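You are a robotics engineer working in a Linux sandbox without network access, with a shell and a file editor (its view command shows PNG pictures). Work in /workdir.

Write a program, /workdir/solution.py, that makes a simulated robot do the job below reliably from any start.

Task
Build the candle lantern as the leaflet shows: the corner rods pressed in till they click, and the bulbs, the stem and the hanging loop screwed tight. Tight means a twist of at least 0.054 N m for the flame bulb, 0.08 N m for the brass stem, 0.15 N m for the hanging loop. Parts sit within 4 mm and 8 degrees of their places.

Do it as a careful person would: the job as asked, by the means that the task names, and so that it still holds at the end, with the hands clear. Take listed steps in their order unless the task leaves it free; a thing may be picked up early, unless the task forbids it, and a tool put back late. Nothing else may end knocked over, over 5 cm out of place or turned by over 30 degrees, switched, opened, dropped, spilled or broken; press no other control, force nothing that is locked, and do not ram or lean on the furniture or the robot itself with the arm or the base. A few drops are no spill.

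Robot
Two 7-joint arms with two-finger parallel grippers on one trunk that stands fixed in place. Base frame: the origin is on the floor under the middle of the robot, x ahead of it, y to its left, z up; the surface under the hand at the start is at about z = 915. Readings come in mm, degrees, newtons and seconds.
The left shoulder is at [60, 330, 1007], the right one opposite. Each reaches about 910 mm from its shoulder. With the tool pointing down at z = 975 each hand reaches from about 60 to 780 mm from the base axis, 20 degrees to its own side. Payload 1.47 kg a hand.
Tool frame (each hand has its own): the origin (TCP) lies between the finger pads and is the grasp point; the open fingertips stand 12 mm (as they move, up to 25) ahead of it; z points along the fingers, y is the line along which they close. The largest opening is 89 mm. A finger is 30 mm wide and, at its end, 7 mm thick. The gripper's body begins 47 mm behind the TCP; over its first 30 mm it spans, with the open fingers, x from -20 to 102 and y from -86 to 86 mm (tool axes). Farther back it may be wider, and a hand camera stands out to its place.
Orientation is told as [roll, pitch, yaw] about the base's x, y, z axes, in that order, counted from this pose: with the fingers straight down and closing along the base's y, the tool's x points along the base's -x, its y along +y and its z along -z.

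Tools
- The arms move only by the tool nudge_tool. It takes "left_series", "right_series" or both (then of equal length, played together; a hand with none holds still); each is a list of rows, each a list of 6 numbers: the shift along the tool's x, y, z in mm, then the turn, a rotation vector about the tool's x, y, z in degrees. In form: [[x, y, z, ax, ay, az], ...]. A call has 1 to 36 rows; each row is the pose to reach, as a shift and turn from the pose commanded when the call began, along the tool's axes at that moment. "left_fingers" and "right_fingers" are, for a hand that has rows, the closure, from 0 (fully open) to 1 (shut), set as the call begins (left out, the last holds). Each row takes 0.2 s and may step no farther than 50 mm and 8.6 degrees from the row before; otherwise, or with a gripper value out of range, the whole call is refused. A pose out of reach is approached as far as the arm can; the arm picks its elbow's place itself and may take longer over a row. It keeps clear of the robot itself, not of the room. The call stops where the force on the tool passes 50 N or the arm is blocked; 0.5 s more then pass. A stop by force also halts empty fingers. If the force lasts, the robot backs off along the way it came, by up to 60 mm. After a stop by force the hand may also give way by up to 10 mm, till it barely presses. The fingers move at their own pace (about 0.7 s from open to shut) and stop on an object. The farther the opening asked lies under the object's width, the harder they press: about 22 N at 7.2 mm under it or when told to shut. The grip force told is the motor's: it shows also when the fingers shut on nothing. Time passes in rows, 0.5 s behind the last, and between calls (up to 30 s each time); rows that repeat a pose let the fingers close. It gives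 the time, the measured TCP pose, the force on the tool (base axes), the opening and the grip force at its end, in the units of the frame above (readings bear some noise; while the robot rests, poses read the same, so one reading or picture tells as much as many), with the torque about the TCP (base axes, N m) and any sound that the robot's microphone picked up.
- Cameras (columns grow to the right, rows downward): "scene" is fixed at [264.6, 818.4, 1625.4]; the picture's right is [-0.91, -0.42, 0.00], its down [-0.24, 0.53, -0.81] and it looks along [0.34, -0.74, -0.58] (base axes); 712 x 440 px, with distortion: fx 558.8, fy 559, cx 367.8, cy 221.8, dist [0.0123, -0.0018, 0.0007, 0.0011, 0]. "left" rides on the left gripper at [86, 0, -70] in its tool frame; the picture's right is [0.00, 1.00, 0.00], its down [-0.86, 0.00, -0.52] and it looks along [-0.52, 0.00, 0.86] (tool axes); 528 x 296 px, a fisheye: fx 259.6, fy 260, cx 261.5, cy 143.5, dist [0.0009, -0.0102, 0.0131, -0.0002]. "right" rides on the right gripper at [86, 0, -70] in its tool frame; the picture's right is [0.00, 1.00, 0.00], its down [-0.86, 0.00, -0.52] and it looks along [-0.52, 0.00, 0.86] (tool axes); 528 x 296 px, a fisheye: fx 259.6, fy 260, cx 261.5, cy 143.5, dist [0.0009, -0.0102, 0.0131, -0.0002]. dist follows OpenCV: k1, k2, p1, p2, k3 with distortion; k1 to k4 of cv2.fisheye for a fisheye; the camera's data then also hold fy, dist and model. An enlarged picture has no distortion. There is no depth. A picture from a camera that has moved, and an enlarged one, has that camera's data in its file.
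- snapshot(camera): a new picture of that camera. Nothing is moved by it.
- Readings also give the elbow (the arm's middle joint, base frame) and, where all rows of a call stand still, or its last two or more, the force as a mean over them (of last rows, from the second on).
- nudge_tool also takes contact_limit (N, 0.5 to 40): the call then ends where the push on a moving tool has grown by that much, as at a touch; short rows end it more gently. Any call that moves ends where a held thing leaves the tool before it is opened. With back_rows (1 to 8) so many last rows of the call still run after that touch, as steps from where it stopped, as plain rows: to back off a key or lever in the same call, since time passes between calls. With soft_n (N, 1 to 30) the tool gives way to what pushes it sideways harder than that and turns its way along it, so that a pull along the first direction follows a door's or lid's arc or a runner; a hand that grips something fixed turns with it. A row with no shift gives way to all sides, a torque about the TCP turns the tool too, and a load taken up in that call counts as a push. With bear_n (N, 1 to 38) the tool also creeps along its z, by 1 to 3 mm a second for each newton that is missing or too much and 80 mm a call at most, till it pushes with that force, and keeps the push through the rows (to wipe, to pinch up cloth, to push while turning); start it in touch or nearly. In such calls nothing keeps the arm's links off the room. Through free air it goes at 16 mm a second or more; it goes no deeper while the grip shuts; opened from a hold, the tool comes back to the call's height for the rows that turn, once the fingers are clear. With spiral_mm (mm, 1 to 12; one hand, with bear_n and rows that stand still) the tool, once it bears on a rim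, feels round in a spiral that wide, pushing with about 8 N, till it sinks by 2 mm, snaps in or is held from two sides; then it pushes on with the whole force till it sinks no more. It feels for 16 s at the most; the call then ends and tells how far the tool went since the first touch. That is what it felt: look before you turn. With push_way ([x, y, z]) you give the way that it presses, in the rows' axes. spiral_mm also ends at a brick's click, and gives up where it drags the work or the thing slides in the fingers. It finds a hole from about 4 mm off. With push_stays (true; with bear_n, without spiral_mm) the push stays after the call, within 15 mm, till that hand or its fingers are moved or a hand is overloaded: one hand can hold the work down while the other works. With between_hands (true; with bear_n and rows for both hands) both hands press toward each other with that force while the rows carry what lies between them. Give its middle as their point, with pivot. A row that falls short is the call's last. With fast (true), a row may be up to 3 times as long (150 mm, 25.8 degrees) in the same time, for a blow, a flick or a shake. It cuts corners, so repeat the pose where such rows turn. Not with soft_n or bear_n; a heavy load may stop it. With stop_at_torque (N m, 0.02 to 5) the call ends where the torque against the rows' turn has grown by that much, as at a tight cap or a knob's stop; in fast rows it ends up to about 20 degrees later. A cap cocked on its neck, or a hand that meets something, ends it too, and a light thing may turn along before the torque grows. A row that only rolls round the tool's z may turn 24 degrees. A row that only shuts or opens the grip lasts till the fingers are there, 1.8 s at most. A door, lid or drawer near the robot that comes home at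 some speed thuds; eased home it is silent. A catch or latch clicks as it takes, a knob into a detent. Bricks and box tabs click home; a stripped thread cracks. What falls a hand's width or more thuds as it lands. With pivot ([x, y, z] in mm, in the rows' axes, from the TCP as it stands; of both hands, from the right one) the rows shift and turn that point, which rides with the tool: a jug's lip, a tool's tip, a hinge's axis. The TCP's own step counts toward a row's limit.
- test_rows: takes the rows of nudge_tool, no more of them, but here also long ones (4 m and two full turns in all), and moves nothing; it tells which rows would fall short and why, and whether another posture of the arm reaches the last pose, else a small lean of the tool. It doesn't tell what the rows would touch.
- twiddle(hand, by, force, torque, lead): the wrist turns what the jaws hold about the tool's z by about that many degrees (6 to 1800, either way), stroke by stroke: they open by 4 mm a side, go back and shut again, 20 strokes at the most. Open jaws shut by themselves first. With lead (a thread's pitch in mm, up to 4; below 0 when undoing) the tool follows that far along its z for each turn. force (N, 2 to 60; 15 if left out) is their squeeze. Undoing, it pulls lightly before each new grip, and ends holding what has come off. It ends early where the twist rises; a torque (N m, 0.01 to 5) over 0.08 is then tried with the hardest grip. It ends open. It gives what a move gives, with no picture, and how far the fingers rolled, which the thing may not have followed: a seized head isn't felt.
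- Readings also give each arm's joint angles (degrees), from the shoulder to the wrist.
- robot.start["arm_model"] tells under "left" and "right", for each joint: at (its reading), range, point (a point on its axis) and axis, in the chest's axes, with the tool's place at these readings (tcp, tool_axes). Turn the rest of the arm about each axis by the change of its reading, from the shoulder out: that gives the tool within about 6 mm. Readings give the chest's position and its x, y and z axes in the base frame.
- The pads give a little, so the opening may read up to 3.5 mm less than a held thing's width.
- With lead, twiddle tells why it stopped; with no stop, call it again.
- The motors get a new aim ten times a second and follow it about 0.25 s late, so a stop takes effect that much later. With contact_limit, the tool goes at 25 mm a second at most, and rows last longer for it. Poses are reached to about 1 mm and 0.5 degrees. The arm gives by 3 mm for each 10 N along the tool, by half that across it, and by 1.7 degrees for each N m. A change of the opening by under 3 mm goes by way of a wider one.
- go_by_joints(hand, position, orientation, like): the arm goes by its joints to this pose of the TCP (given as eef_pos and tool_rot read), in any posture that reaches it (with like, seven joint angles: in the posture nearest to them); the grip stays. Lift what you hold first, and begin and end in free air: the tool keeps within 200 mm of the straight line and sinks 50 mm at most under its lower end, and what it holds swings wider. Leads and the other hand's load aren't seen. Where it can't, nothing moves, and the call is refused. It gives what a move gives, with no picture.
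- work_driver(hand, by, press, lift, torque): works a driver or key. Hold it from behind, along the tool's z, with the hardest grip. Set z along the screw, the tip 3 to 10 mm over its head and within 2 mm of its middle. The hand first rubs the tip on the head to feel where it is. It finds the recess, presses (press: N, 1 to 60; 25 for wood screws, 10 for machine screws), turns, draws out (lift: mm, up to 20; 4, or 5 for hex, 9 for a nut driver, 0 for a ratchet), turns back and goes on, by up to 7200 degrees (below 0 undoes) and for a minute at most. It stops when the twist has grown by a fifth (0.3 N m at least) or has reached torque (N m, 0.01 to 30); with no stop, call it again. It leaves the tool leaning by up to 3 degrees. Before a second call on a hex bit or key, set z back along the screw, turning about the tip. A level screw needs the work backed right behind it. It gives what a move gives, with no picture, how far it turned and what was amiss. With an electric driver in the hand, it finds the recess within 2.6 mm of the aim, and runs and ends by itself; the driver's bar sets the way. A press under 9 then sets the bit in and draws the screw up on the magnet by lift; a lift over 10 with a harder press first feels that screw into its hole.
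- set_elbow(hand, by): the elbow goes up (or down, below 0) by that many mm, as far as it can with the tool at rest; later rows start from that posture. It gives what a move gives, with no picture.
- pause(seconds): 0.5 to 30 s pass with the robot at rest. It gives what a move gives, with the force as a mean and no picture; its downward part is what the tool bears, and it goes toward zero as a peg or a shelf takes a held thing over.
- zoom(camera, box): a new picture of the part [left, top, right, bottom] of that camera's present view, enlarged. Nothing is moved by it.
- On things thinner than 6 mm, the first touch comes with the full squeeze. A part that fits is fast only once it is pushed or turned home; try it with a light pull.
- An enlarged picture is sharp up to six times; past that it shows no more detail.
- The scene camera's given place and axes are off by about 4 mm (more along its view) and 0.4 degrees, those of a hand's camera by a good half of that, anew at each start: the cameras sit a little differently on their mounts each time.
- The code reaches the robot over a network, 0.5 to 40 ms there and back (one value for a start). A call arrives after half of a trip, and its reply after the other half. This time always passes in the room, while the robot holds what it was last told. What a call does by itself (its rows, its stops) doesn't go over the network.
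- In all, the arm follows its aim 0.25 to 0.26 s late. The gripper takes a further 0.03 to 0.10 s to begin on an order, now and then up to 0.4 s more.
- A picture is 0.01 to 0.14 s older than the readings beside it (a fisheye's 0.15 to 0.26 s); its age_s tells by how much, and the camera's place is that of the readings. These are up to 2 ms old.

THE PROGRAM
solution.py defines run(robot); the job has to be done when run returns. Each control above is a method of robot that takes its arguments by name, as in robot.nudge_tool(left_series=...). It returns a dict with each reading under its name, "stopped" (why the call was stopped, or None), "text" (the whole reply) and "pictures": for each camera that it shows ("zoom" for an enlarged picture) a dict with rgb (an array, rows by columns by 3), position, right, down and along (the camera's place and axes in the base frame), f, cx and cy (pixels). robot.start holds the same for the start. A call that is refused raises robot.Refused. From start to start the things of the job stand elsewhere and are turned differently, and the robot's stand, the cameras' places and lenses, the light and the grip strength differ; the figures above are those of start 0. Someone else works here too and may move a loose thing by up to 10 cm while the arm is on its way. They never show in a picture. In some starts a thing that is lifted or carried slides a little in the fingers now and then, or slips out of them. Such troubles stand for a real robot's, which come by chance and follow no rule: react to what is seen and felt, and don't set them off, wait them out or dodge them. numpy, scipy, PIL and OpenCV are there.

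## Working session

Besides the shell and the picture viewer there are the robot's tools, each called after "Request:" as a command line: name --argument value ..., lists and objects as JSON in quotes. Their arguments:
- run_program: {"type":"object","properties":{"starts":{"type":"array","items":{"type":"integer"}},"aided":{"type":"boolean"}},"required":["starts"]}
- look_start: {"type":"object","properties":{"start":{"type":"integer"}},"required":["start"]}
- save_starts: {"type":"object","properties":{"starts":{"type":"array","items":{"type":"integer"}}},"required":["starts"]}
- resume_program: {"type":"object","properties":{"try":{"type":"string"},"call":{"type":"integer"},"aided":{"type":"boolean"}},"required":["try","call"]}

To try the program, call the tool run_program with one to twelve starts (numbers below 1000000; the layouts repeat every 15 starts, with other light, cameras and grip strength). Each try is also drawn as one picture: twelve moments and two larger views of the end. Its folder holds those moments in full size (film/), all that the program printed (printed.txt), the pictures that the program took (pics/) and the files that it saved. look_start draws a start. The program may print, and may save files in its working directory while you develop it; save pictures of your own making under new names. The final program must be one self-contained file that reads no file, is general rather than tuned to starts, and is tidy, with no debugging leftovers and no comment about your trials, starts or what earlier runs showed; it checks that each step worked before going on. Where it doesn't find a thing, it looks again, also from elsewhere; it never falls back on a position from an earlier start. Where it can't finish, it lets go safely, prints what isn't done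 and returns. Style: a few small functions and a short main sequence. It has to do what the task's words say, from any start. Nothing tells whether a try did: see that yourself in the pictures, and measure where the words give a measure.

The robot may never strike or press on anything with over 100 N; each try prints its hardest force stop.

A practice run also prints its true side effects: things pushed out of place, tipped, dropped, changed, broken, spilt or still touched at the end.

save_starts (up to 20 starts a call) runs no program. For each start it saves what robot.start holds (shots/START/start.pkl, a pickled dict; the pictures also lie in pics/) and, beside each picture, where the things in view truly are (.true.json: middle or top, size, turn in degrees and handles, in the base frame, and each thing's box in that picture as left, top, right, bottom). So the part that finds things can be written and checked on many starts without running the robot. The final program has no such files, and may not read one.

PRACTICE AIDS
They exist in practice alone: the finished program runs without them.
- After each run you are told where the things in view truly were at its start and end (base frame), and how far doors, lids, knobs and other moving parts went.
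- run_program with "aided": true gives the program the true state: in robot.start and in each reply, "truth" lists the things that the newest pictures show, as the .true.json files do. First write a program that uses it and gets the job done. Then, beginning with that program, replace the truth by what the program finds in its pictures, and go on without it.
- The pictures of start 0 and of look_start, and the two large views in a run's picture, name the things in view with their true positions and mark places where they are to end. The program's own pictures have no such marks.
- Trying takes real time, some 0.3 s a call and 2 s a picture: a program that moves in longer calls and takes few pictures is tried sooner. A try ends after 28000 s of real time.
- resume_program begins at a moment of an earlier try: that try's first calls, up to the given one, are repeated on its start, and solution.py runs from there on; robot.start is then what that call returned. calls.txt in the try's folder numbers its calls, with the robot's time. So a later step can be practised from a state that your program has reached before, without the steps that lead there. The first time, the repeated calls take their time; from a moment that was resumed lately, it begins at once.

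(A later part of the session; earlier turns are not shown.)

```bash
cd /workdir && ls && wc -l src/*.py solution.py && cat build.py && cat src/a_head.py src/b_shapes.py
```

```text
__pycache__
build.py
cA.npy
cB.npy
calA.npy
calB.npy
dbg.py
dev.py
m2.py
m3.py
meas.py
mock.py
mont.py
pics
runs
shots
solution.py
src
src_old
start0
sv.py
t.py
truth.py
v
x1.py
xb.py
xl.py
    64 src/a_head.py
   158 src/b_shapes.py
   252 src/c_vision.py
   173 src/d_room.py
   168 src/e_hand.py
   159 src/f_find.py
   259 src/h_pick.py
   300 src/i_steps.py
  1535 solution.py
  3068 total
import glob,sys,re
final=len(sys.argv)>1 and sys.argv[1]=='final'
s=''.join(open(f).read() for f in sorted(glob.glob('/workdir/src/*.py')))
if final: s=''.join(l for l in s.splitlines(True) if '#DBG' not in l)
else:
    s=s.replace('inv, norm = ',"import sys;sys.path.insert(0,'/workdir')\nfrom dbg import log,trace,os\ninv, norm = ",1)
    if len(sys.argv)>1: s+=open(sys.argv[1]).read()
open('/workdir/solution.py','w').write(s)
"""Builds the candle lantern of the leaflet with two arms. Lengths are in mm, angles in degrees, poses 4 x 4 matrices."""
import functools
import itertools
import re
from dataclasses import dataclass

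import cv2
import numpy as np
from scipy import ndimage
from scipy.optimize import least_squares
from scipy.spatial.transform import Rotation

inv, norm = np.linalg.inv, np.linalg.norm
UP = np.array([0.0, 0.0, 1.0])
TABLE = 915.0


# ---------------------------------------------------------------- poses

def frame(origin=(0, 0, 0), turn=(0, 0, 0)):
    """The pose with this origin and this rotation vector."""
    pose = np.eye(4)
    pose[:3, :3] = Rotation.from_rotvec(turn, degrees=True).as_matrix()
    pose[:3, 3] = origin
    return pose


def shift(x=0.0, y=0.0, z=0.0):
    return frame((x, y, z))


def spin(x=0.0, y=0.0, z=0.0):
    return frame(turn=(x, y, z))


def twist(pose):
    """The six numbers of a pose: its origin and its rotation vector."""
    return np.r_[pose[:3, 3], Rotation.from_matrix(pose[:3, :3]).as_rotvec(degrees=True)]


def carry(pose, points):
    return np.asarray(points, float) @ pose[:3, :3].T + pose[:3, 3]


def unit(vectors):
    return vectors / np.maximum(norm(vectors, axis=-1, keepdims=True), 1e-9)


def bearing(vector):
    return np.degrees(np.arctan2(vector[1], vector[0]))


def wrap(angle, period=360.0):
    return (angle + period / 2) % period - period / 2


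def lean(pose):
    """The angle between a pose's z and the vertical."""
    return np.degrees(np.arccos(np.clip(pose[2, 2], -1, 1)))


def moved(pose, step, pivot):
    """The pose after a shift and a turn (six numbers, base axes) about a point."""
    return frame(pivot + step[:3], step[3:]) @ shift(*-pivot) @ pose


# ---------------------------------------------------------------- shapes

PALE, GREY, YELLOW, TAN = range(4)


class Solid:
    """A closed (radius, height) profile swept round z: as a circle, or as a rectangle with these half sides."""
    GRAIN = 4

    def __init__(self, profile, colour, place=np.eye(4), sides=None):
        self.profile, self.colour, self.place, self.sides = np.array(profile, float), colour, place, sides
        angles = np.radians(np.arange(0, 360, 10))
        ring = np.array([(1, 1), (-1, 1), (-1, -1), (1, -1)]) * sides if sides else np.c_[np.cos(angles), np.sin(angles)]
        radius, height = self.profile.T
        corner = np.dstack([radius[:, None, None] * ring, np.repeat(height[:, None], len(ring), 1)])
        corner = carry(place, corner)
        above, beside = np.roll(corner, -1, 0), np.roll(corner, -1, 1)
        across = np.c_[np.roll(ring, -1, 0) - ring, np.zeros(len(ring))] @ place[:3, :3].T
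        normal = unit(np.cross(across, above - corner))
        real = np.maximum(radius, np.roll(radius, -1)) > 0
        self.edges = np.concatenate([np.stack([corner, beside, normal, np.roll(normal, 1, 0)], 2)[radius > 0],
                                     np.stack([corner, above, normal, np.roll(normal, 1, 1)], 2)[real]]).reshape(-1, 4, 3)
        self.faces = np.stack([corner, beside, above, np.roll(above, -1, 1), normal], 2)[real].reshape(-1, 5, 3)
        self.floor = height.min()
        section = np.zeros((int(np.ptp(height) * self.GRAIN) + 5, int(radius.max() * self.GRAIN) + 3), np.uint8)
        cv2.fillPoly(section, [np.rint((self.profile - (0, self.floor)) * self.GRAIN + (0, 2)).astype(np.int32)], 1)
        self.section = cv2.erode(section, np.ones((5, 5), np.uint8)) > 0

    def at(self, pose):
        return Solid(self.profile, self.colour, pose @ self.place, self.sides)

    def holds(self, points):
        x, y, z = np.moveaxis(carry(inv(self.place), points), -1, 0)
        radius = np.maximum(abs(x) / self.sides[0], abs(y) / self.sides[1]) if self.sides else np.sqrt(x * x + y * y)
        rows, columns = self.section.shape
        return self.section[np.clip((z - self.floor) * self.GRAIN + 2.5, 0, rows - 1).astype(int),
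                            np.minimum(radius * self.GRAIN + 0.5, columns - 1).astype(int)]


class Shape:
    """A thing made of solids. It looks the same after a turn of `period` about its z (0: after any turn)."""

    def __init__(self, name, solids, period=0):
        self.name, self.solids, self.period = name, solids, period
        self.edges = np.concatenate([solid.edges for solid in solids])
        self.sharp = (self.edges[:, 2] * self.edges[:, 3]).sum(1) < 0.75
        self.low, self.high = self.edges[:, 0].min(0), self.edges[:, 0].max(0)
        self.middle, self.radius = (self.low + self.high) / 2, norm(self.high - self.low) / 2
        faces = np.concatenate([solid.faces for solid in solids])
        area = norm(np.cross(faces[:, 3] - faces[:, 0], faces[:, 2] - faces[:, 1]), axis=1) / 2
        count = int(np.clip(area.sum() / 25, 150, 1500))
        pick = np.searchsorted(np.cumsum(area), (np.arange(count) + 0.5) * area.sum() / count)
        u, v = (np.arange(count)[:, None] * (0.7549, 0.5698) % 1).T[..., None]
        a, b, c, d, self.normals = faces[pick].transpose(1, 0, 2)
        self.skin = (a * (1 - u) + b * u) * (1 - v) + (c * (1 - u) + d * u) * v
        self.cloud = np.concatenate([self.skin, self.edges[::3, 0]])
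        self.colours = np.concatenate([[solid.colour] * len(solid.faces) for solid in solids])[pick]

    def hides(self, points, eye):
        """Which points (own frame) this shape hides from the eye."""
        rays = unit(eye - points)
        with np.errstate(divide="ignore", invalid="ignore"):
            walls = np.array([(self.low - points) / rays, (self.high - points) / rays])
        near, far = np.maximum(np.nanmax(walls.min(0), 1), 0.8), np.nanmin(walls.max(0), 1)
        hidden, meets = np.zeros(len(points), bool), far > near
        if meets.any():
            steps = np.linspace(0, 1, int(np.clip((far - near)[meets].max() / 1.5, 4, 48)))
            depth = near[meets, None] + (far - near)[meets, None] * steps
            samples = points[meets, None] + rays[meets, None] * depth[..., None]
            hidden[meets] = np.any([solid.holds(samples).any(1) for solid in self.solids], 0)
        return hidden

    def outline(self, pose, eye, count):
        """Points on the edges that the eye sees, with the edges' directions (base frame)."""
        eye = carry(inv(pose), eye)
        start, end, left, right = self.edges.transpose(1, 0, 2)
        sight = unit(eye - start)
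        front = np.array([(left * sight).sum(1) > 0, (right * sight).sum(1) > 0])
        shown = (front[0] != front[1]) | (self.sharp & front.any(0))
        start, along = start[shown], (end - start)[shown]
        lengths = norm(np.cross(along, sight[shown]), axis=1) + 1e-6
        marks = (np.arange(count) + 0.5) * lengths.sum() / count
        pick = np.searchsorted(np.cumsum(lengths), marks)
        points = start[pick] + along[pick] * (1 - (np.cumsum(lengths)[pick] - marks) / lengths[pick])[:, None]
        seen = ~self.hides(points, eye)
        return carry(pose, points[seen]), unit(along[pick][seen]) @ pose[:3, :3].T

    def face(self, eye, count):
        """Points on the surface that the eye sees, with their colour classes (own frame)."""
        pick = np.flatnonzero((self.normals * unit(eye - self.skin)).sum(1) > 0.4)
        pick = pick[::max(1, len(pick) // count)]
        pick = pick[~self.hides(self.skin[pick], eye)]
        return self.skin[pick], self.colours[pick]


def tube(outer, bottom, top, inner=0.0):
    return [(inner, bottom), (outer, bottom), (outer, top), (inner, top)]


def turned(*outline):
    return [(0, outline[0][1]), *outline, (0, outline[-1][1])]


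def block(low, high, colour=GREY, place=np.eye(4)):
    middle, half = np.add(low, high) / 2, np.subtract(high, low) / 2
    size = half[:2].min()
    return Solid(tube(size, low[2], high[2]), colour, place @ shift(*middle[:2]), tuple(half[:2] / size))


def wire(start, end, radius, colour):
    along = np.subtract(end, start, dtype=float)
    turn = unit(np.cross(UP, along)) * np.degrees(np.arccos(unit(along)[2]))
    return Solid(tube(radius, 0, norm(along)), colour, frame(start, turn))


def fourfold(*solids):
    return [solid.at(spin(z=90 * k)) for k in range(4) for solid in solids]


SQUARE = (1, 1)
CORNERS = [spin(z=90 * k) @ shift(66, 66) for k in range(4)]
SOCKETS = [spin(z=90 * k) @ shift(46) for k in range(4)]
ROD_HOLES = [shift(0, 100 - 50 * k, 7.5) for k in range(5)]
ARCH = [(9, 9, 50), (28, 28, 46), (46, 46, 36), (57, 57, 23), (59, 59, 12)]

BASE = Shape("base", [
    Solid(tube(76, 3, 9), GREY, sides=SQUARE), Solid(tube(69.5, 8, 16, 62.5), GREY, sides=SQUARE),
    Solid(turned((6, 8), (6, 52), (4, 56)), GREY, sides=SQUARE), Solid(turned((4, 55), (4, 69.5), (3, 71)), GREY),
    *fourfold(Solid(tube(9.45, 8, 31, 5.3), GREY, CORNERS[0]))], 90)
SPACER = Shape("spacer", [Solid(tube(14.95, 0, 22, 9.1), YELLOW)])
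CROSS = Shape("cross", [
    Solid(tube(12.8, 0, 29, 6.4), YELLOW, sides=SQUARE),
    *fourfold(Solid(tube(14.6, 14, 16), YELLOW, SOCKETS[0]), Solid(tube(7.9, 15, 60, 5.7), GREY, SOCKETS[0]),
              wire((12, 0, 12), (34, 0, 6), 2.7, YELLOW))], 90)
SLEEVE = Shape("sleeve", [Solid(tube(10.95, 0, 44, 8.5), PALE)])
BULB = Shape("bulb", [
    Solid(turned((3.6, 0), (5.2, 2), (5.2, 10)), GREY),
    Solid(turned((5.5, 9), (10, 15.5), (11.8, 22), (11.9, 30), (9.7, 41), (5.5, 51), (1.2, 58)), PALE)])
ROD = Shape("rod", [
    Solid(turned((1.2, 0), (4, 6), (4, 14)), YELLOW), Solid(tube(5.9, 13, 151), GREY),
    Solid(turned((3.9, 150), (3.9, 157), (1.1, 163)), YELLOW)])
STEM = Shape("stem", [Solid(turned((7, 0), (7, 142), (3.5, 144)), YELLOW), Solid(turned((2.9, 143), (2.9, 182), (1.8, 184)), GREY)])
TOP = Shape("top frame", [
    Solid(tube(69.5, 2, 11, 62.5), GREY, sides=SQUARE), Solid(tube(13.95, 41, 60, 3.65), GREY),
    *fourfold(Solid(tube(9.45, 0, 14, 4.45), GREY, CORNERS[0]), *[wire(a, b, 3, GREY) for a, b in zip(ARCH, ARCH[1:])])], 90)
ROSETTE = Shape("rosette", [Solid(tube(17.4, 0, 8, 3.6), YELLOW)])
LOOP = Shape("loop", [
    Solid(turned((11, 0), (11, 13), (5, 16)), GREY),
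    Solid([(13.7 + 3 * np.cos(a), 3 * np.sin(a)) for a in np.radians(np.arange(0, 360, 30))], GREY, frame((0, 0, 31), (90, 0, 0)))], 180)
ROD_RACK = Shape("rod rack", [block((-32, -130, 0), (32, 130, 38), TAN)], 180)
FULL_RACK = Shape("full rod rack", [*ROD_RACK.solids, *[solid.at(hole) for part, hole in zip([ROD] * 4 + [STEM], ROD_HOLES)
                                                        for solid in part.solids]], 360)
BULB_RACK = Shape("bulb rack", [block((-27, -98, 0), (27, 98, 19), TAN), *[Solid(tube(6.3, 19, 19.5), GREY, shift(0, 75 - 50 * k)) for k in range(4)]], 180)
LEAFLET = Shape("leaflet", [block((0, -210, 0), (4, 210, 300), PALE, shift(z=3) @ spin(y=28))], 360)

FENCE = Shape("far end of the table, with the kitchen things", [block((280, 0, 0), (900, 60, 230))])
```

```bash
cd /workdir && cat src/c_vision.py src/d_room.py
```

```text
# ---------------------------------------------------------------- seeing

def softstep(value, width):
    return np.clip(0.5 + value / width, 0, 1)


class Picture:
    """An enlarged picture. `blockers` are the (shape, pose) pairs that stand in its view."""

    def __init__(self, data, blockers=()):
        self.given = np.eye(4)
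        self.given[:3, :3] = Rotation.from_matrix(np.array([data["right"], data["down"], data["along"]]).T).as_matrix()
        self.given[:3, 3] = data["position"]
        self.pose, self.blockers = self.given, list(blockers)
        self.focal, self.centre = data["f"], np.array([data["cx"], data["cy"]]) - 0.3
        self.image = cv2.GaussianBlur(np.asarray(data["rgb"], np.float32), (0, 0), 0.9)
        self.cache = {}

    @property
    def eye(self):
        return self.pose[:3, 3]

    def project(self, points):
        local = (points - self.eye) @ self.pose[:3, :3]
        return local[..., :2] / np.maximum(local[..., 2:], 1.0) * self.focal + self.centre

    def grain(self, point):
        """Millimetres per pixel at a point."""
        return max((point - self.eye) @ self.pose[:3, 2], 1.0) / self.focal

    def frames(self, pixels, margin=3):
        return ((pixels > margin) & (pixels < np.array(self.image.shape[1::-1]) - 1 - margin)).all(-1)

    def shows(self, points, others=()):
        shown = self.frames(self.project(points))
        for shape, pose in [*self.blockers, *others]:
            if shown.any():
                shown[shown] = ~shape.hides(carry(inv(pose), points[shown]), carry(inv(pose), self.eye))
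        return shown

    def normals(self, points, directions):
        along = unit(self.project(points + 0.1 * directions) - self.project(points))
        return np.c_[-along[:, 1], along[:, 0]]

    def edge_maps(self, scale):
        """For eight directions, how clearly an edge runs near each pixel of the picture shrunk by `scale`."""
        if scale not in self.cache:
            small = cv2.resize(self.image, None, fx=1 / scale, fy=1 / scale, interpolation=cv2.INTER_AREA)
            dx, dy = cv2.Scharr(small, -1, 1, 0) / 32, cv2.Scharr(small, -1, 0, 1) / 32
            slope = np.array([norm(dx * np.cos(a) + dy * np.sin(a), axis=2) for a in np.radians(np.arange(8) * 22.5)])
            slope = np.maximum(slope - np.roll(slope, 4, 0) - 1.5, 0)
            self.cache[scale] = (slope / (slope + 5)).astype(np.float32)
        return self.cache[scale]

    def colour_maps(self):
        """How pale, grey, yellow and tan each pixel is beside the table's pinkish wood."""
        if "colours" not in self.cache:
            red, green, blue = np.log(cv2.GaussianBlur(self.image, (0, 0), 1) + 10).transpose(2, 0, 1)
            pink, gold = red - green, green - blue
            wood = (gold < 0.3) & (green > np.percentile(green, 35))
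            wood &= pink >= np.percentile(pink[wood], 40)
            gold -= np.median(gold[wood])
            yellow, tan = softstep(gold - 0.2, 0.1), softstep(gold - 0.08, 0.08)
            tint, light = np.median(pink[wood]), green - np.median(green[wood])
            plain = softstep(tint - min(0.055, 0.4 * tint) - pink, 0.04)
            self.cache["colours"] = np.array([plain * softstep(light + 0.45, 0.2) * (1 - yellow),
                                              np.maximum(plain * softstep(0.1 - light, 0.1), softstep(-0.35 - light, 0.2)) * (1 - yellow), yellow, tan])
        return self.cache["colours"]

    def nearest_edges(self, pixels, normals, span):
        """The distance along each normal to the clearest edge within `span` pixels, and its strength."""
        steps = np.arange(-span - 2, span + 3.0)
        grid = (pixels[:, None] + normals[:, None] * steps[:, None]).astype(np.float32)
        side = np.c_[normals[:, 1], -normals[:, 0]][:, None].astype(np.float32)
        strip = sum(cv2.remap(self.image, grid + k * side, None, cv2.INTER_CUBIC, borderMode=cv2.BORDER_REPLICATE) for k in (-1.5, 0, 1.5)) / 3
        slope = norm(strip[:, 2:] - strip[:, :-2], axis=2) / 2
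        before, here, after = slope[:, :-2], slope[:, 1:-1], slope[:, 2:]
        peaks = np.where((here >= before) & (here > after), here, 0)
        best = np.arange(len(pixels)), np.argmax(peaks / (peaks + 10) * np.exp(-(steps[2:-2] / (span + 1)) ** 2), 1)
        bend = np.minimum(before[best] - 2 * here[best] + after[best], -1e-6)
        return steps[2:-2][best[1]] + np.clip((before[best] - after[best]) / (2 * bend), -0.5, 0.5), peaks[best]


def sample(maps, layers, picture, points, offsets, scale=1):
    """The mean of the maps under the points for each offset of the points, and the share of them in the picture."""
    turn = picture.pose[:3, :3].astype(np.float32)
    x, y, z = np.moveaxis((points - picture.eye).astype(np.float32) @ turn + (offsets.astype(np.float32) @ turn)[:, None], -1, 0)
    zoom = picture.focal / scale / np.maximum(z, 1)
    column, row = ((c * zoom + (middle + 0.5) / scale).astype(int) for c, middle in zip((x, y), picture.centre.astype(np.float32)))
    inside = (column > 0) & (row > 0) & (column < maps.shape[2]) & (row < maps.shape[1])
    values = maps[layers, row * inside, column * inside] * inside
    return values.sum(1) / np.maximum(inside.sum(1), 1), inside.mean(1)


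@functools.cache
def sketch(shape, direction):
    """A shape's edge points with their directions and its face points with their colours, as seen from afar."""
    eye = shape.middle + 450 * unit(np.array(direction))
    return shape.outline(np.eye(4), eye, 70 + int(shape.radius)), shape.face(eye, 14 + int(shape.radius / 4))


def edge_score(picture, points, directions, offsets, step):
    """How clearly the picture shows these edges at each offset (NaN where they are out of view)."""
    if len(points) < 9:
        return np.full(len(offsets), np.nan)
    scale = int(np.clip(0.7 * step / picture.grain(points.mean(0)), 1, 8))
    layers = np.rint(bearing(picture.normals(points, directions).T) / 22.5).astype(int) % 8
    value, share = sample(picture.edge_maps(scale), layers, picture, points, offsets, scale)
    return np.where(share > 0.5, value, np.nan)


def likeness(shape, pose, picture, offsets, step):
    """How well colours and edges show the shape at the pose plus each offset (NaN where it is out of view)."""
    scores = np.full(len(offsets), np.nan)
    live = picture.frames(picture.project(carry(pose, shape.middle) + offsets), -40)
    (points, directions), (face, colours) = sketch(shape, tuple(np.rint(8 * unit(carry(inv(pose), picture.eye) - shape.middle))))
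    if live.any() and len(face):
        weight, share = sample(picture.colour_maps(), colours, picture, carry(pose, face), offsets[live])
        scores[live] = np.where(share > 0.6, 0, np.nan)
        likely = (share > 0.6) & (weight > 0.25)
        live[live] = likely
        if live.any():
            edges = edge_score(picture, carry(pose, points), directions @ pose[:3, :3].T, offsets[live], step)
            scores[live] = edges * np.minimum(0.4 + weight[likely], 1)
    return scores


def scan(shape, stances, pictures, area, step=2.5, others=()):
    """Places on the table where the pictures together show the shape in one of the stances: (score, pose), best first."""
    xs, ys = (np.arange(low, high, step) for low, high in area)
    grid = np.stack([*np.meshgrid(xs, ys, indexing="ij"), np.zeros((len(xs), len(ys)))], -1)
    size = int(130 / step)
    best, which = np.zeros(grid.shape[:2]), np.zeros(grid.shape[:2], int)
    sparse, middle = max(1, int(8 / step)), carry(stances[0], shape.middle)[2]
    probes = grid[::sparse, ::sparse] + (0, 0, TABLE + middle)
    open_to = [np.kron(picture.shows(probes.reshape(-1, 3), others).reshape(probes.shape[:2]), np.ones((sparse, sparse), bool))[:len(xs), :len(ys)]
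               for picture in pictures]
    for number, stance in enumerate(stances):
        total, views = np.zeros_like(best), np.zeros_like(best)
        for picture, seen in zip(pictures, open_to):
            scores = np.full_like(best, np.nan)
            for i, j in itertools.product(range(0, len(xs), size), range(0, len(ys), size)):
                cell = grid[i:i + size, j:j + size]
                if not seen[i:i + size, j:j + size].any():
                    continue
                centre = cell.mean((0, 1))
                scores[i:i + size, j:j + size] = likeness(shape, shift(*centre[:2], TABLE) @ stance, picture,
                                                          (cell - centre).reshape(-1, 3), step).reshape(cell.shape[:2])
            seen = seen & np.isfinite(scores)
            scores = np.nan_to_num(scores)
            total += seen * (0.15 * scores + 0.85 * ndimage.maximum_filter(scores, 2 * int(5 / step) + 1))
            views += seen
        total /= views + 0.2
        which[total > best] = number
        best = np.maximum(best, total)
    peaks = np.argwhere((best == ndimage.maximum_filter(best, int(20 / step) | 1)) & (best > 0.15))
    found = [(best[i, j], shift(xs[i], ys[j], TABLE) @ stances[which[i, j]]) for i, j in peaks]
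    return sorted(found, key=lambda item: -item[0])


def snap(shape, poses, picture, axes, reach, step, others=()):
    """Of the poses, shifted along the axes within `reach`, the one that the picture shows best."""
    marks = np.arange(-reach, reach + 0.01, step)
    offsets = np.array(list(itertools.product(marks, repeat=len(axes)))) @ np.asarray(axes, float)
    scores = np.zeros((len(poses), len(offsets)))
    for number, pose in enumerate(poses):
        points, directions = shape.outline(pose, picture.eye, 70 + int(shape.radius))
        shown = picture.shows(points, others)
        scores[number] = np.nan_to_num(edge_score(picture, points[shown], directions[shown], offsets, step))
    number, best = np.unravel_index(np.argmax(scores - 1e-4 * norm(offsets, axis=1)), scores.shape)
    return shift(*offsets[best]) @ poses[number]


def match(shape, pose, picture, span, others=()):
    """The shape's visible edge points, their normals in the picture, and the misses and strengths of the edges found there."""
    points, directions = shape.outline(pose, picture.eye, 250 + int(5 * shape.radius))
    shown = picture.shows(points, others)
    points, normals = points[shown], picture.normals(points[shown], directions[shown])
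    if not len(points):
        return points, normals, np.zeros(0), np.zeros(0)
    pixels = int(np.clip(np.ceil(span / picture.grain(points.mean(0))), 2, 16))
    return points, normals, *picture.nearest_edges(picture.project(points), normals, pixels)


def fit(shape, pose, pictures, freedom, axes=np.eye(3), pivot=None, others=(), spans=(2.5, 1.6, 1.0, 0.7, 0.5)):
    """Lays the shape's edges onto the pictures' edges. `freedom` is how far the pose may be off along and about the axes.
    Gives the pose and the share of the shape's edges that the pictures confirm."""
    pivot = carry(pose, shape.middle) if pivot is None else pivot
    basis = np.kron(np.eye(2), axes) * freedom
    first, state, share = pose, np.zeros(6), 0.0
    for span in spans:
        rows, misses, weights, grains = [], [], [], []
        for picture in pictures:
            points, normals, miss, strength = match(shape, pose, picture, span, others)
            slope = np.stack([((picture.project(points + 0.1 * e) - picture.project(points)) * normals).sum(1) * 10 for e in np.eye(3)], 1)
            rows.append(np.c_[slope, np.radians(np.cross(points - pivot, slope))] @ basis)
            misses.append(miss)
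            weights.append(softstep(strength - 3, 3))
            grains.append(np.full(len(miss), picture.grain(pivot)))
        rows, misses, weights, grains = map(np.concatenate, (rows, misses, weights, grains))
        if len(rows) < 20:
            return first, 0.0
        change, scatter = np.zeros(6), np.maximum(0.3 * span / grains, 0.5)
        for _ in range(6):
            trust = 0.1 * weights / (scatter ** 2 + (misses - rows @ change) ** 2)
            change = np.linalg.solve(rows.T * trust @ rows + np.eye(6), rows.T * trust @ misses - state)
        state += change
        pose = moved(first, basis @ state, pivot)
        share = np.mean(weights * (abs(misses - rows @ change) < np.maximum(0.35 / grains, 1.0)))
    return pose, share


ON_TABLE, FREE = (10, 10, 0, 0, 0, 10), (10, 10, 10, 3, 3, 10)


def turns(shape, pose, within, step):
    """The pose turned about the vertical through its middle, as far as that shows on the shape."""
    period = shape.period if lean(pose) < 30 else 360
    within = min(within, period / 2)
    return [moved(pose, np.array([0, 0, 0, 0, 0, angle]), carry(pose, shape.middle))
            for angle in (np.arange(-within, within + 0.01, step) if period else [0])]


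def pin_down(shape, pose, picture, reach=10.0, others=()):
    """The exact pose of a thing that is about at this pose and at this height."""
    pose = snap(shape, turns(shape, pose, 8 + 200 / shape.radius, 150 / shape.radius), picture, np.eye(3)[:2], reach, 1.0, others)
    return fit(shape, pose, [picture], ON_TABLE, others=others)


def solve_mount(shape, pose, pictures):
    """The error of a camera's mount and a thing's pose, from pictures of it from several sides; also how well the worst picture agrees."""
    sightings = []
    for picture in pictures:
        own, share = fit(shape, pin_down(shape, pose, picture, 14.0)[0], [picture], FREE)
        points, normals, miss, strength = match(shape, own, picture, 0.5)
        clear = strength > 4
        sightings.append((picture, carry(inv(own), points[clear]), normals[clear], (picture.project(points) + normals * miss[:, None])[clear]))

    def misses(state):
        placed, result = moved(pose, state[6:], pose[:3, 3]), [state / (2, 2, 2, 0.4, 0.4, 0.4, 10, 10, 1, 0.1, 0.1, 10)]
        for picture, points, normals, pixels in sightings:
            picture.pose = picture.given @ frame(state[:3], state[3:6])
            result.append(((picture.project(carry(placed, points)) - pixels) * normals).sum(1))
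        return result

    state = np.zeros(12)
    for loss, scale in (("soft_l1", 1.0), ("cauchy", 0.7)):
        state = least_squares(lambda state: np.concatenate(misses(state)), state, loss=loss, f_scale=scale).x
    agreement = min(np.sum(abs(miss) < 1.5) / (len(miss) + 20) for miss in misses(state)[1:])
    return frame(state[:3], state[3:6]), moved(pose, state[6:], pose[:3, 3]), agreement


# ---------------------------------------------------------------- room for the hands

class Thing:
    """A shape at a pose. One with a host moves with it."""

    def __init__(self, shape, pose, host=None):
        self.shape, self.host, self.failed_grasps = shape, host, []
        self.pose = pose

    @property
    def pose(self):
        return self.host.pose @ self.seat if self.host else self.seat

    @pose.setter
    def pose(self, pose):
        self.seat = inv(self.host.pose) @ pose if self.host else pose

    def __iter__(self):
        return iter((self.shape, self.pose))

    @property
    def middle(self):
        return carry(self.pose, self.shape.middle)

    @property
    def lying(self):
        return lean(self.pose) > 30

    @property
    def root(self):
        return self.host.root if self.host else self


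class Relief:
    """The heights of the things on the table, widened by each of the gaps."""
    CELL, CORNER, SIZE = 2.0, np.array([100.0, -700.0]), (480, 700)
    GAPS = (2, 4, 6, 9, 12, 16, 22, 30)

    def __init__(self, things):
        heights = np.zeros(self.SIZE, np.float32)
        for shape, pose in things:
            points = carry(pose, shape.cloud)
            np.maximum.at(heights, self.cells(points), points[:, 2])
        self.layers = [cv2.dilate(heights, cv2.getStructuringElement(cv2.MORPH_ELLIPSE, (gap + 1 | 1,) * 2)) + gap for gap in self.GAPS]

    def cells(self, points):
        return tuple(np.clip(((points[:, :2] - self.CORNER) / self.CELL).astype(int), 0, np.subtract(self.SIZE, 1)).T)

    def top(self, point):
        return self.layers[0][self.cells(point[None])][0] - self.GAPS[0]

    def gap(self, points):
        """How far the points keep from all things."""
        cells, clear = self.cells(points), -1
        for gap, layer in zip(self.GAPS, self.layers):
            if (points[:, 2] < layer[cells]).any() or points[:, 2].min() < TABLE + 1:
                break
            clear = gap
        return clear

    def rise(self, points):
        """How far the points have to go up to keep the widest gap, and to pass over any small part that is not known."""
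        return max((self.layers[-1][self.cells(points)] - points[:, 2]).max(), TABLE + 78 - points[:, 2].min(), 0)


def fingertip(opening):
    """How far the fingertips stand ahead of the TCP."""
    return np.interp(opening, (0, 13, 31, 53, 89), (24, 25, 24.5, 22, 12))


@functools.cache
def gripper(opening):
    """The shape of the fingers at an opening, in the tool frame."""
    tip, pad = fingertip(opening), opening / 2
    elbow = [np.interp(opening, (0, 13, 31, 53, 89), values) for values in ((51, 58, 66, 74, 86), (-42, -43, -47, -55, -70))]
    finger = [block((-15.5, pad, tip - 41), (15.5, pad + 7, tip)), block((-8, pad, tip - 41), (8, pad + 13.5, tip - 10)),
              block((-14, pad, tip - 55), (14, pad + 16, tip - 36)), block((-14, elbow[0] - 25, elbow[1] - 25), (14, elbow[0], elbow[1] + 5)),
              *[wire((x, pad + 8, tip - 45), (x, elbow[0] - 8, elbow[1] - 3), 8, GREY) for x in (-7, 7)]]
    return Shape("fingers", [solid.at(spin(z=turn)) for turn in (0, 180) for solid in finger])


HAND_BODY = Shape("hand", [
    block((-25, -52, -80), (25, 52, -47)), block((-38, -52, -160), (38, 52, -75)), block((-58, -18, -122), (-30, 18, -80)),
    block((70, -17, -104), (114, 17, -60)), block((30, -17, -135), (80, 17, -85)), Solid(tube(46, -290, -160), GREY)])
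BALL = unit(np.array(list(itertools.product((-1, -0.4, 0.4, 1), (-1, -0.4, 0.4, 1), (-1, -0.4, 0.3)))))


def aimed(point, heading, tilt=0.0):
    """The tool pose at a point, with the camera toward the heading and the fingers tilted that way."""
    return frame(point, (0, 0, heading)) @ spin(x=180) @ spin(y=tilt)


class Arm:
    """Where an arm can go and what room it takes."""
    UPPER, FORE, WRIST, CRANK = 297.6, 351.2, 246.8, 76.0

    def __init__(self, shoulder):
        self.shoulder = np.array(shoulder, float)

    def wrist(self, pose):
        behind = pose[:3, 3] - self.WRIST * pose[:3, 2]
        home = self.shoulder - behind
        return behind + self.CRANK * unit(home - (home @ pose[:3, 2]) * pose[:3, 2])

    def slack(self, pose):
        """How much farther the arm could stretch."""
        return self.UPPER + self.FORE - norm(self.wrist(pose) - self.shoulder)

    def bearings(self, pose):
        """The tool's lean as a rotation vector, and the camera's heading: its azimuth plus the last joint's turn."""
        swing = Rotation.align_vectors(pose[:3, 2], -UP)[0]
        azimuth = bearing(pose[:3, 3] - self.WRIST * pose[:3, 2] - self.shoulder)
        return swing.as_rotvec(degrees=True), azimuth, wrap(bearing(swing.inv().apply(pose[:3, 0])) - azimuth)

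    def links(self, pose):
        """Points on the wrist and the forearm."""
        wrist = self.wrist(pose)
        span, along = min(norm(wrist - self.shoulder), self.UPPER + self.FORE), unit(wrist - self.shoulder)
        part = (span ** 2 + self.UPPER ** 2 - self.FORE ** 2) / (2 * span)
        elbow = self.shoulder + part * along + np.sqrt(max(self.UPPER ** 2 - part ** 2, 0)) * unit(UP - along[2] * along)
        centres = np.linspace(wrist, elbow, 9)
        return (centres[:, None] + 48 * BALL).reshape(-1, 3)

    def bulk(self, pose, opening):
        """Points on the fingers, the hand and the arm."""
        return np.concatenate([carry(pose, gripper(round(opening)).skin[::2]), carry(pose, HAND_BODY.skin), self.links(pose)])

    def leaned(self, pose, slack=12.0, pivot=None):
        """The pose, with the fingers leaned outward (about the TCP or a pivot) as far as the arm needs to reach it."""
        pivot = pose[:3, 3] if pivot is None else pivot
        axis = unit(np.cross(pivot - self.shoulder, UP))
        for angle in range(0, 70, 2):
            result = moved(pose, np.r_[0, 0, 0, angle * axis], pivot)
            if self.slack(result) >= slack:
                break
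        return result

    def between(self, start, end):
        """Poses along the straight way between two, turning the way that the last joint allows."""
        leans, azimuths, windings = zip(self.bearings(start), self.bearings(end))
        headings = np.add(azimuths, windings)
        turn = abs(headings[1] - headings[0]) + norm(leans[1] - leans[0])
        count = int(max(norm(end[:3, 3] - start[:3, 3]) / 20, turn / 4)) + 2
        return [frame(point, swing) @ aimed((0, 0, 0), heading) for point, swing, heading
                in zip(np.linspace(start[:3, 3], end[:3, 3], count), np.linspace(*leans, count), np.linspace(*headings, count))]

    def route(self, start, end, relief, bulk):
        """A way from one pose to another: up, across clear of all things, and down. `bulk` gives the points that move."""
        poses = self.between(start, end)
        heights = np.array([pose[2, 3] for pose in poses])
        for number, pose in enumerate(poses):
            while (rise := relief.rise(bulk(self.leaned(shift(z=heights[number] - pose[2, 3]) @ pose)))) > 1 and heights[number] < TABLE + 520:
                heights[number] += min(rise + 1, 25)
        heights = ndimage.maximum_filter1d(heights, 3)
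        heights = np.minimum(np.maximum.accumulate(heights), np.maximum.accumulate(heights[::-1])[::-1])
        way = [shift(z=height - pose[2, 3]) @ pose for height, pose in zip(heights, poses)]
        up, down = (np.linspace(a, b, int(abs(a[2, 3] - b[2, 3]) / 20) + 2)[1:-1] for a, b in ((start, way[0]), (way[-1], end)))
        return [self.leaned(pose, min(12.0, self.slack(start), self.slack(end))) for pose in (*up, *way, *down)] + [end]


def paced(start, poses, stride=45.0, turn=8.0):
    """Evenly spaced poses along a way, near enough to each other for the rows of a call."""
    poses = [start, *poses]
    steps = [twist(inv(a) @ b) for a, b in zip(poses, poses[1:])]
    marks = np.cumsum([0] + [max(norm(step[:3]) / stride, norm(step[3:]) / turn) + 1e-9 for step in steps])
    result = []
    for mark in np.linspace(0, marks[-1], int(marks[-1]) + 2)[1:]:
        number = min(np.searchsorted(marks, mark) - 1, len(steps) - 1)
        part = steps[number] * (mark - marks[number]) / (marks[number + 1] - marks[number])
        result.append(poses[number] @ frame(part[:3], part[3:]))
    return result
```

```bash
cd /workdir && cat src/e_hand.py src/f_find.py
```

```text
# ---------------------------------------------------------------- hands

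class Trouble(Exception):
    """A step did not work. `missing` is a thing that has to be looked for."""

    def __init__(self, text, missing=None):
        super().__init__(text)
        self.missing = missing


CAMERA = frame((86, 0, -70)) @ spin(y=-31.2) @ spin(z=90)
LENS_SIZE = np.array([528, 296])


class Hand(Arm):
    """An arm with its gripper and its camera. `load` is the thing it holds, with its pose in the tool frame, and `origin`
    that thing where it was taken. `mount` and `level` correct the camera's place and the arm's readings of height."""

    def __init__(self, bench, side):
        super().__init__(np.add(bench.reading["arm_model"][side]["point"][0], bench.reading["chest position"]))
        self.bench, self.side, self.mount, self.level = bench, side, np.eye(4), np.eye(4)
        self.aim, self.load, self.origin = self.pose, None, None
        given = bench.reading["pictures"][side]
        self.lens, self.lens_centre = given["f"], np.array([given["cx"], given["cy"]])

    def read(self, name):
        return np.array(self.bench.reading[f"{self.side}_{name}"], float)

    @property
    def pose(self):
        pose = frame(self.read("eef_pos"))
        pose[:3, :3] = Rotation.from_euler("xyz", self.read("tool_rot"), degrees=True).as_matrix() * (-1, 1, -1)
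        return self.level @ pose

    @property
    def opening(self):
        return float(self.read("opening"))

    def act(self, name, **arguments):
        """Uses one of the robot's own controls on this hand."""
        reply = self.bench.call(name, hand=self.side, **arguments)
        self.aim = self.pose
        return reply

    def follow(self, poses, opening=None, **options):
        """Plays the poses as rows; tells why the hand stopped, if it did."""
        if opening is not None:
            options[f"{self.side}_fingers"] = float(np.interp(opening, (0, 12.7, 31.2, 52.7, 89), (1, 0.85, 0.65, 0.4, 0)))
        for part in np.array_split(np.array(poses), (len(poses) + 35) // 36):
            rows = [twist(inv(self.aim) @ pose).tolist() for pose in part]
            reply = self.bench.call("nudge_tool", **{f"{self.side}_series": rows}, **options)
            miss, yielding = twist(inv(part[-1]) @ self.pose), "bear_n" in options
            stop = reply["stopped"] or ("it fell short" if norm(miss) > 8 and not yielding else None)
            self.aim = self.pose if stop or yielding else part[-1] @ frame(0.4 * miss[:3], 0.2 * miss[3:])
            if stop:
                break
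        return stop

    def slide(self, goal, stride=45.0, **options):
        return self.follow(paced(self.aim, [goal], stride), **options)

    def settle(self, goal, tries=3):
        for _ in range(tries):
            if norm((self.pose - goal)[:3, 3] * (1, 1, 0.4)) < 0.8 and norm(twist(inv(goal) @ self.pose)[3:]) < 0.6:
                break
            self.slide(goal, 20)

    def descend(self, goal, force=5.0, stride=5.0):
        """Moves gently toward a pose till it meets something; gives how far above the pose it ends."""
        self.slide(goal, stride, contact_limit=force)
        return self.pose[2, 3] - goal[2, 3]

    def press(self, force, rows, **options):
        """Pushes straight down with a force."""
        self.follow([self.aim] * rows, bear_n=force, push_way=(-self.aim[2, :3]).tolist(), **options)

    def lift(self, height, stride=20.0):
        self.slide(self.leaned(shift(z=height) @ self.aim, 4), stride)

    def grip(self, opening):
        self.follow([self.aim] * 2, opening)

    def travel(self, goal, opening=None):
        """Goes to a pose over all that stands on the table."""
        def bulk(pose):
            held = [carry(pose @ self.load.pose, self.load.shape.cloud)] if self.load else []
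            return np.concatenate([self.bulk(pose, max(self.opening, opening or 0)), *held])

        self.bench.clear_for(self)
        stop = self.follow(paced(self.aim, self.route(self.aim, goal, Relief(self.bench.things), bulk)) + [goal], opening)
        if abs(self.read("joint angles")[2]) > 20:
            self.act("set_elbow", by=200)
        if stop:
            raise Trouble(f"the {self.side} hand was stopped on its way: {stop}")

    def park(self):
        """Goes up and aside, out of the other hand's way."""
        side = np.sign(self.shoulder[1])
        goal = aimed(self.shoulder + (230, 150 * side, 250), 30 * side)
        if norm(goal[:3, 3] - self.pose[:3, 3]) > 20:
            self.bench.at_work = self
            self.travel(goal)

    def look(self, point, radius):
        """An enlarged picture of a ball round a point."""
        x, y, z = carry(inv(self.pose @ CAMERA), point)
        middle = self.lens_centre + self.lens * np.arctan2(np.hypot(x, y), z) * unit(np.array([x, y]))
        middle, half = np.clip(middle, 25, LENS_SIZE - 25), self.lens * np.arctan(radius / norm([x, y, z]))
        box = np.clip([middle - half, middle + half], 0, LENS_SIZE).astype(int)
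        data = self.bench.call("zoom", camera=self.side, box=box.ravel().tolist())["pictures"]["zoom"]
        picture = Picture(data, [(gripper(round(self.opening)), self.pose)])
        picture.hand, picture.pose = self, self.level @ picture.given @ self.mount
        return picture

    def view(self, point, radius, winding, tilt, distance, aside=0.0):
        """Brings the camera of the empty hand to a distance from a point, or as near as there is room, and takes a picture."""
        point, relief = np.array(point, float), Relief(self.bench.things)
        heading = bearing(point - self.shoulder) + winding
        for distance in range(distance, distance + 300, 20):
            camera = carry(aimed((0, 0, 0), heading, tilt) @ CAMERA, (aside, 0, distance))
            goal = self.leaned(aimed(point - camera, heading, tilt), pivot=point)
            if not relief.rise(self.bulk(goal, 89)):
                break
        self.travel(goal, 89)
        return self.look(point, radius)


class Bench:
    """The robot and what is known of the table: fixtures, loose parts and the lantern as far as it is built."""

    def __init__(self, robot):
        self.robot, self.reading, self.clicks = robot, dict(robot.start), 0
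        self.fixtures, self.loose, self.lantern = [], [], []
        self.hands, self.at_work = [Hand(self, "left"), Hand(self, "right")], None

    @property
    def things(self):
        return self.fixtures + self.loose + self.lantern

    def besides(self, *things):
        return [thing for thing in self.things if thing not in things]

    def stock(self, shape):
        return [thing for thing in self.loose if thing.shape is shape]

    def built(self, shape):
        return [thing for thing in self.lantern if thing.shape is shape]

    def nearest(self, point):
        return min(self.hands, key=lambda hand: norm(hand.shoulder - point))

    def call(self, name, **arguments):
        try:
            reply = getattr(self.robot, name)(**arguments)
        except self.robot.Refused as refusal:
            raise Trouble(f"the robot refused {name}: {refusal}") from refusal
        self.reading.update(reply)
        self.clicks += bool(re.search("heard:.*(snap|click)", reply["text"]))
        trace(self, name, arguments, reply)  #DBG
        return reply

    def clear_for(self, hand):
        """Makes the room over the table free for one hand."""
        if self.at_work is not hand:
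            self.hands[hand is self.hands[0]].park()
            self.at_work = hand


# ---------------------------------------------------------------- finding things

AREA = np.array([(270.0, 860.0), (-450.0, 600.0)])
SURVEY = {"left": ((410, 50, 125), (690, 50, 125), (690, 360, 125), (410, 360, 100), (410, 360, -100), (690, 360, -125)),
          "right": ((410, -260, -100), (690, -260, -125), (690, 50, -125), (410, 50, -125), (410, -260, 100), (690, -260, 125))}
SMALL_PARTS = [SPACER, *[SLEEVE] * 4, *[BULB] * 4, ROSETTE, LOOP]
LYING = {SLEEVE: 90, BULB: 96, SPACER: 90, LOOP: 97, ROD: 90, STEM: 90}


def survey(bench):
    """Pictures of the whole table, each place from several sides."""
    return [hand.view((x, y, TABLE + 10), 220, winding, 0, 440) for hand in bench.hands for x, y, winding in SURVEY[hand.side]]


def resting(shape, tilt):
    """The shape tipped by an angle, at rest on the plane z = 0 with its middle over the origin."""
    pose = spin(y=tilt) @ shift(z=-shape.middle[2])
    return shift(z=-carry(pose, shape.cloud)[:, 2].min()) @ pose if tilt else np.eye(4)


def stances(shape, tilt, step, within=180):
    """The shape at rest in a tilt, turned about the vertical in steps that move its rim by about two of `step`."""
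    period = min(360 if tilt else shape.period, 2 * within)
    count = max(1, int(period * np.radians(shape.radius) / (2.2 * step)))
    return [spin(z=period * (k / count - 0.5)) @ resting(shape, tilt) for k in range(count)]


def confirm(shape, pose, pictures, others, freedom=ON_TABLE):
    """The pose that the pictures agree on, and how well they show the shape there."""
    probes = carry(pose, shape.skin[::8])
    views = [picture for picture in pictures if picture.shows(probes, others).mean() > 0.5]
    if not views:
        return pose, 0.0
    pose = fit(shape, pose, views, freedom, others=others, spans=(6, 4, 2.5, 1.5))[0]
    shares = sorted(fit(shape, pose, [view], (2, 2, 0, 0, 0, 2), others=others, spans=(3, 2, 1.2))[1] for view in views)
    return pose, 0.5 * shares[-1] + 0.5 * sum(shares) / (len(shares) + 0.2)


def find_large(shape, pictures, others, area=AREA, step=6.0, within=180):
    """The one thing of a large shape, or None."""
    found = scan(shape, stances(shape, 0, step, within), pictures, area, step, others)
    found = [(score, *confirm(shape, pose, pictures, others)) for score, pose in found[:3] if score > 0.7 * found[0][0]]
    score, pose, share = max(found, key=lambda item: item[0] + item[2], default=(0, None, 0))
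    log("large", shape.name, round(score, 2), round(share, 2), pose)  #DBG
    return Thing(shape, pose) if score + share > 0.7 else None


def sightings(shape, tilt, pictures, others, area, count):
    """The best places for a shape at rest in one tilt, clear of the other things: (merit, thing)."""
    relief, result = Relief(others), []
    found = scan(shape, stances(shape, tilt, 2.5), pictures, area, 2.5, others)
    for score, pose in [item for item in found if relief.top(carry(item[1], shape.middle)) < TABLE + 12][:count]:
        pose, share = confirm(shape, pose, pictures, others, (10, 10, 4 * (tilt > 0), 0, 0, 10))
        result.append((score + share - 0.1 * (tilt > 0), Thing(shape, pose)))
    return result


def inspect(bench, thing, others):
    """Looks at a doubtful or lying thing from two sides and from close by; tells whether it is there."""
    shape, hand = thing.shape, bench.nearest(thing.middle)
    pictures = [hand.view(thing.middle, shape.radius + 25, winding, 0, 200) for winding in (55, -55)]
    floor = carry(thing.pose, shape.cloud)[:, 2].min() - TABLE
    guesses = [shift(z=height - floor) @ thing.pose for height in (range(0, 25, 4) if thing.lying else [0])]
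    freedom = (3, 3, 3, 2, 2, 3) if thing.lying else (3, 3, 1.5, 0, 0, 3)
    pose, share = max((fit(shape, pin_down(shape, guess, pictures[0], 14, others)[0], pictures, freedom, others=others) for guess in guesses),
                      key=lambda item: item[1])
    log("inspect", shape.name, pose, round(share, 2), show=(pictures[1], [(shape, pose)]))  #DBG
    thing.pose = pose
    return share > 0.55


def choose(seen, wanted, accept):
    """The best of the sightings that are accepted: no two in one place, and of each shape at most as many as `wanted` lists."""
    chosen, wanted = [], list(wanted)
    for merit, thing in sorted(seen, key=lambda item: -item[0]):
        if thing.shape in wanted and all(norm(thing.middle - other.middle) > 20 for other in chosen) and accept(merit, thing):
            wanted.remove(thing.shape)
            chosen.append(thing)
    return chosen


def find_small(bench, wanted, pictures, others, area=AREA):
    """Loose parts on the table, standing or lying."""
    seen = [item for shape in set(wanted) for item in sightings(shape, 0, pictures, others, area, wanted.count(shape) + 4)]
    sure = choose(seen, wanted, lambda merit, _: merit > 1.2)
    for shape in set(wanted) & set(LYING):
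        if missing := wanted.count(shape) - sum(thing.shape is shape for thing in sure):
            seen += sightings(shape, LYING[shape], pictures, others, area, missing + 5)
    log("small", [(thing.shape.name, round(merit, 2), *thing.middle[:2].round(), round(lean(thing.pose))) for merit, thing in sorted(seen, key=lambda item: -item[0]) if merit > 0.7][:14])  #DBG
    return choose(seen, wanted, lambda merit, thing: (merit > 1.2 and not thing.lying) or (merit > 0.7 and inspect(bench, thing, others)))


def search(bench, thing):
    """Finds a thing that is not where it was, first round that place and then on the whole table; tells whether it did."""
    def find(pictures, area):
        if thing.shape in (BASE, CROSS, TOP):
            return find_large(thing.shape, pictures, others, area)
        return next(iter(find_small(bench, [thing.shape], pictures, others, area)), None)

    place, others = np.r_[thing.middle[:2], TABLE + 10], [other for other in bench.besides(thing) if other.root is not thing]
    near = [bench.nearest(place).view(place, 140 + thing.shape.radius, winding, 0, 380) for winding in (110, 0, -110)]
    found = find(near, place[:2, None] + (-130, 130)) or find(survey(bench), AREA)
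    if found:
        alike = [found.pose @ spin(z=turn) for turn in range(0, 360, thing.shape.period or 360)]
        thing.pose = max(alike, key=lambda pose: pose[:3, 0] @ thing.pose[:3, 0])
    return bool(found)


def supply(bench, shape):
    """The loose parts of a shape; where none is known, the table is searched for one."""
    if not bench.stock(shape):
        bench.loose += find_small(bench, [shape], survey(bench), bench.things)
    if not bench.stock(shape):
        raise Trouble(f"no {shape.name} was found")
    return bench.stock(shape)


def calibrate(hand, thing):
    """Measures, on a large thing, how the hand's camera sits on its mount and how high the table reads."""
    pictures = [hand.view(thing.middle, thing.shape.radius + 10, winding, tilt, distance, aside) for winding, tilt, distance, aside
                in ((100, 0, 240, 0), (40, 25, 280, -70), (0, 10, 190, 0), (-50, -5, 290, 70), (-100, 15, 220, 0))]
    mount, pose, agreement = solve_mount(thing.shape, thing.pose, pictures)
    log("mount", hand.side, twist(mount), pose, round(agreement, 2))  #DBG
    if agreement > 0.5:
        hand.mount, hand.level = mount, shift(z=TABLE - pose[2, 3])
        hand.aim, thing.pose = hand.pose, frame((*pose[:2, 3], TABLE), (0, 0, bearing(pose[:3, 0])))
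    return agreement > 0.5


def find_large_things(bench, pictures):
    """Finds the leaflet, the racks and the large parts."""
    wide = [hand.view((830, 130, TABLE + 90), 420, winding, -15, 520) for hand, winding in zip(bench.hands[::-1], (-140, 140))]
    found = [find_large(LEAFLET, wide, [], ((680, 940), (-150, 450)), 8, 30)]
    for shape, within in ((BASE, 180), (FULL_RACK, 40), (CROSS, 180), (TOP, 180), (BULB_RACK, 40)):
        found.append(find_large(shape, pictures, [thing for thing in found if thing], within=within))
    if None in found[:5]:
        raise Trouble("the leaflet, the rod rack and the large parts were not all found")
    leaflet, base, rack, cross, top, bulb_rack = found
    fence = Thing(FENCE, shift(0, max(cross.middle[1], top.middle[1]) + 170, TABLE))
    bench.fixtures = [leaflet, fence, Thing(ROD_RACK, rack.pose), *[bulb_rack] * bool(bulb_rack)]
    bench.loose = [base, cross, top, *[Thing(shape, rack.pose @ hole) for shape, hole in zip([ROD] * 4 + [STEM], ROD_HOLES)]]


def take_stock(bench):
    """Finds everything on the table and calibrates both cameras."""
    pictures = survey(bench)
    find_large_things(bench, pictures)
    base, _, top = bench.loose[:3]
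    as_pictured = [Thing(*thing) for thing in bench.things]
    for hand in bench.hands[::-1]:
        if not (calibrate(hand, base) or any(search(bench, thing) and calibrate(hand, thing) for thing in (base, top, base))):
            raise Trouble(f"the {hand.side} camera could not be calibrated")
    for picture in pictures:
        picture.pose = picture.hand.level @ picture.given @ picture.hand.mount
    for thing in bench.besides(base, top)[2:]:
        thing.pose = confirm(thing.shape, thing.pose, pictures, bench.besides(thing), (4, 4, 0, 0, 0, 2))[0]
    bench.loose += find_small(bench, SMALL_PARTS, pictures, as_pictured)
```

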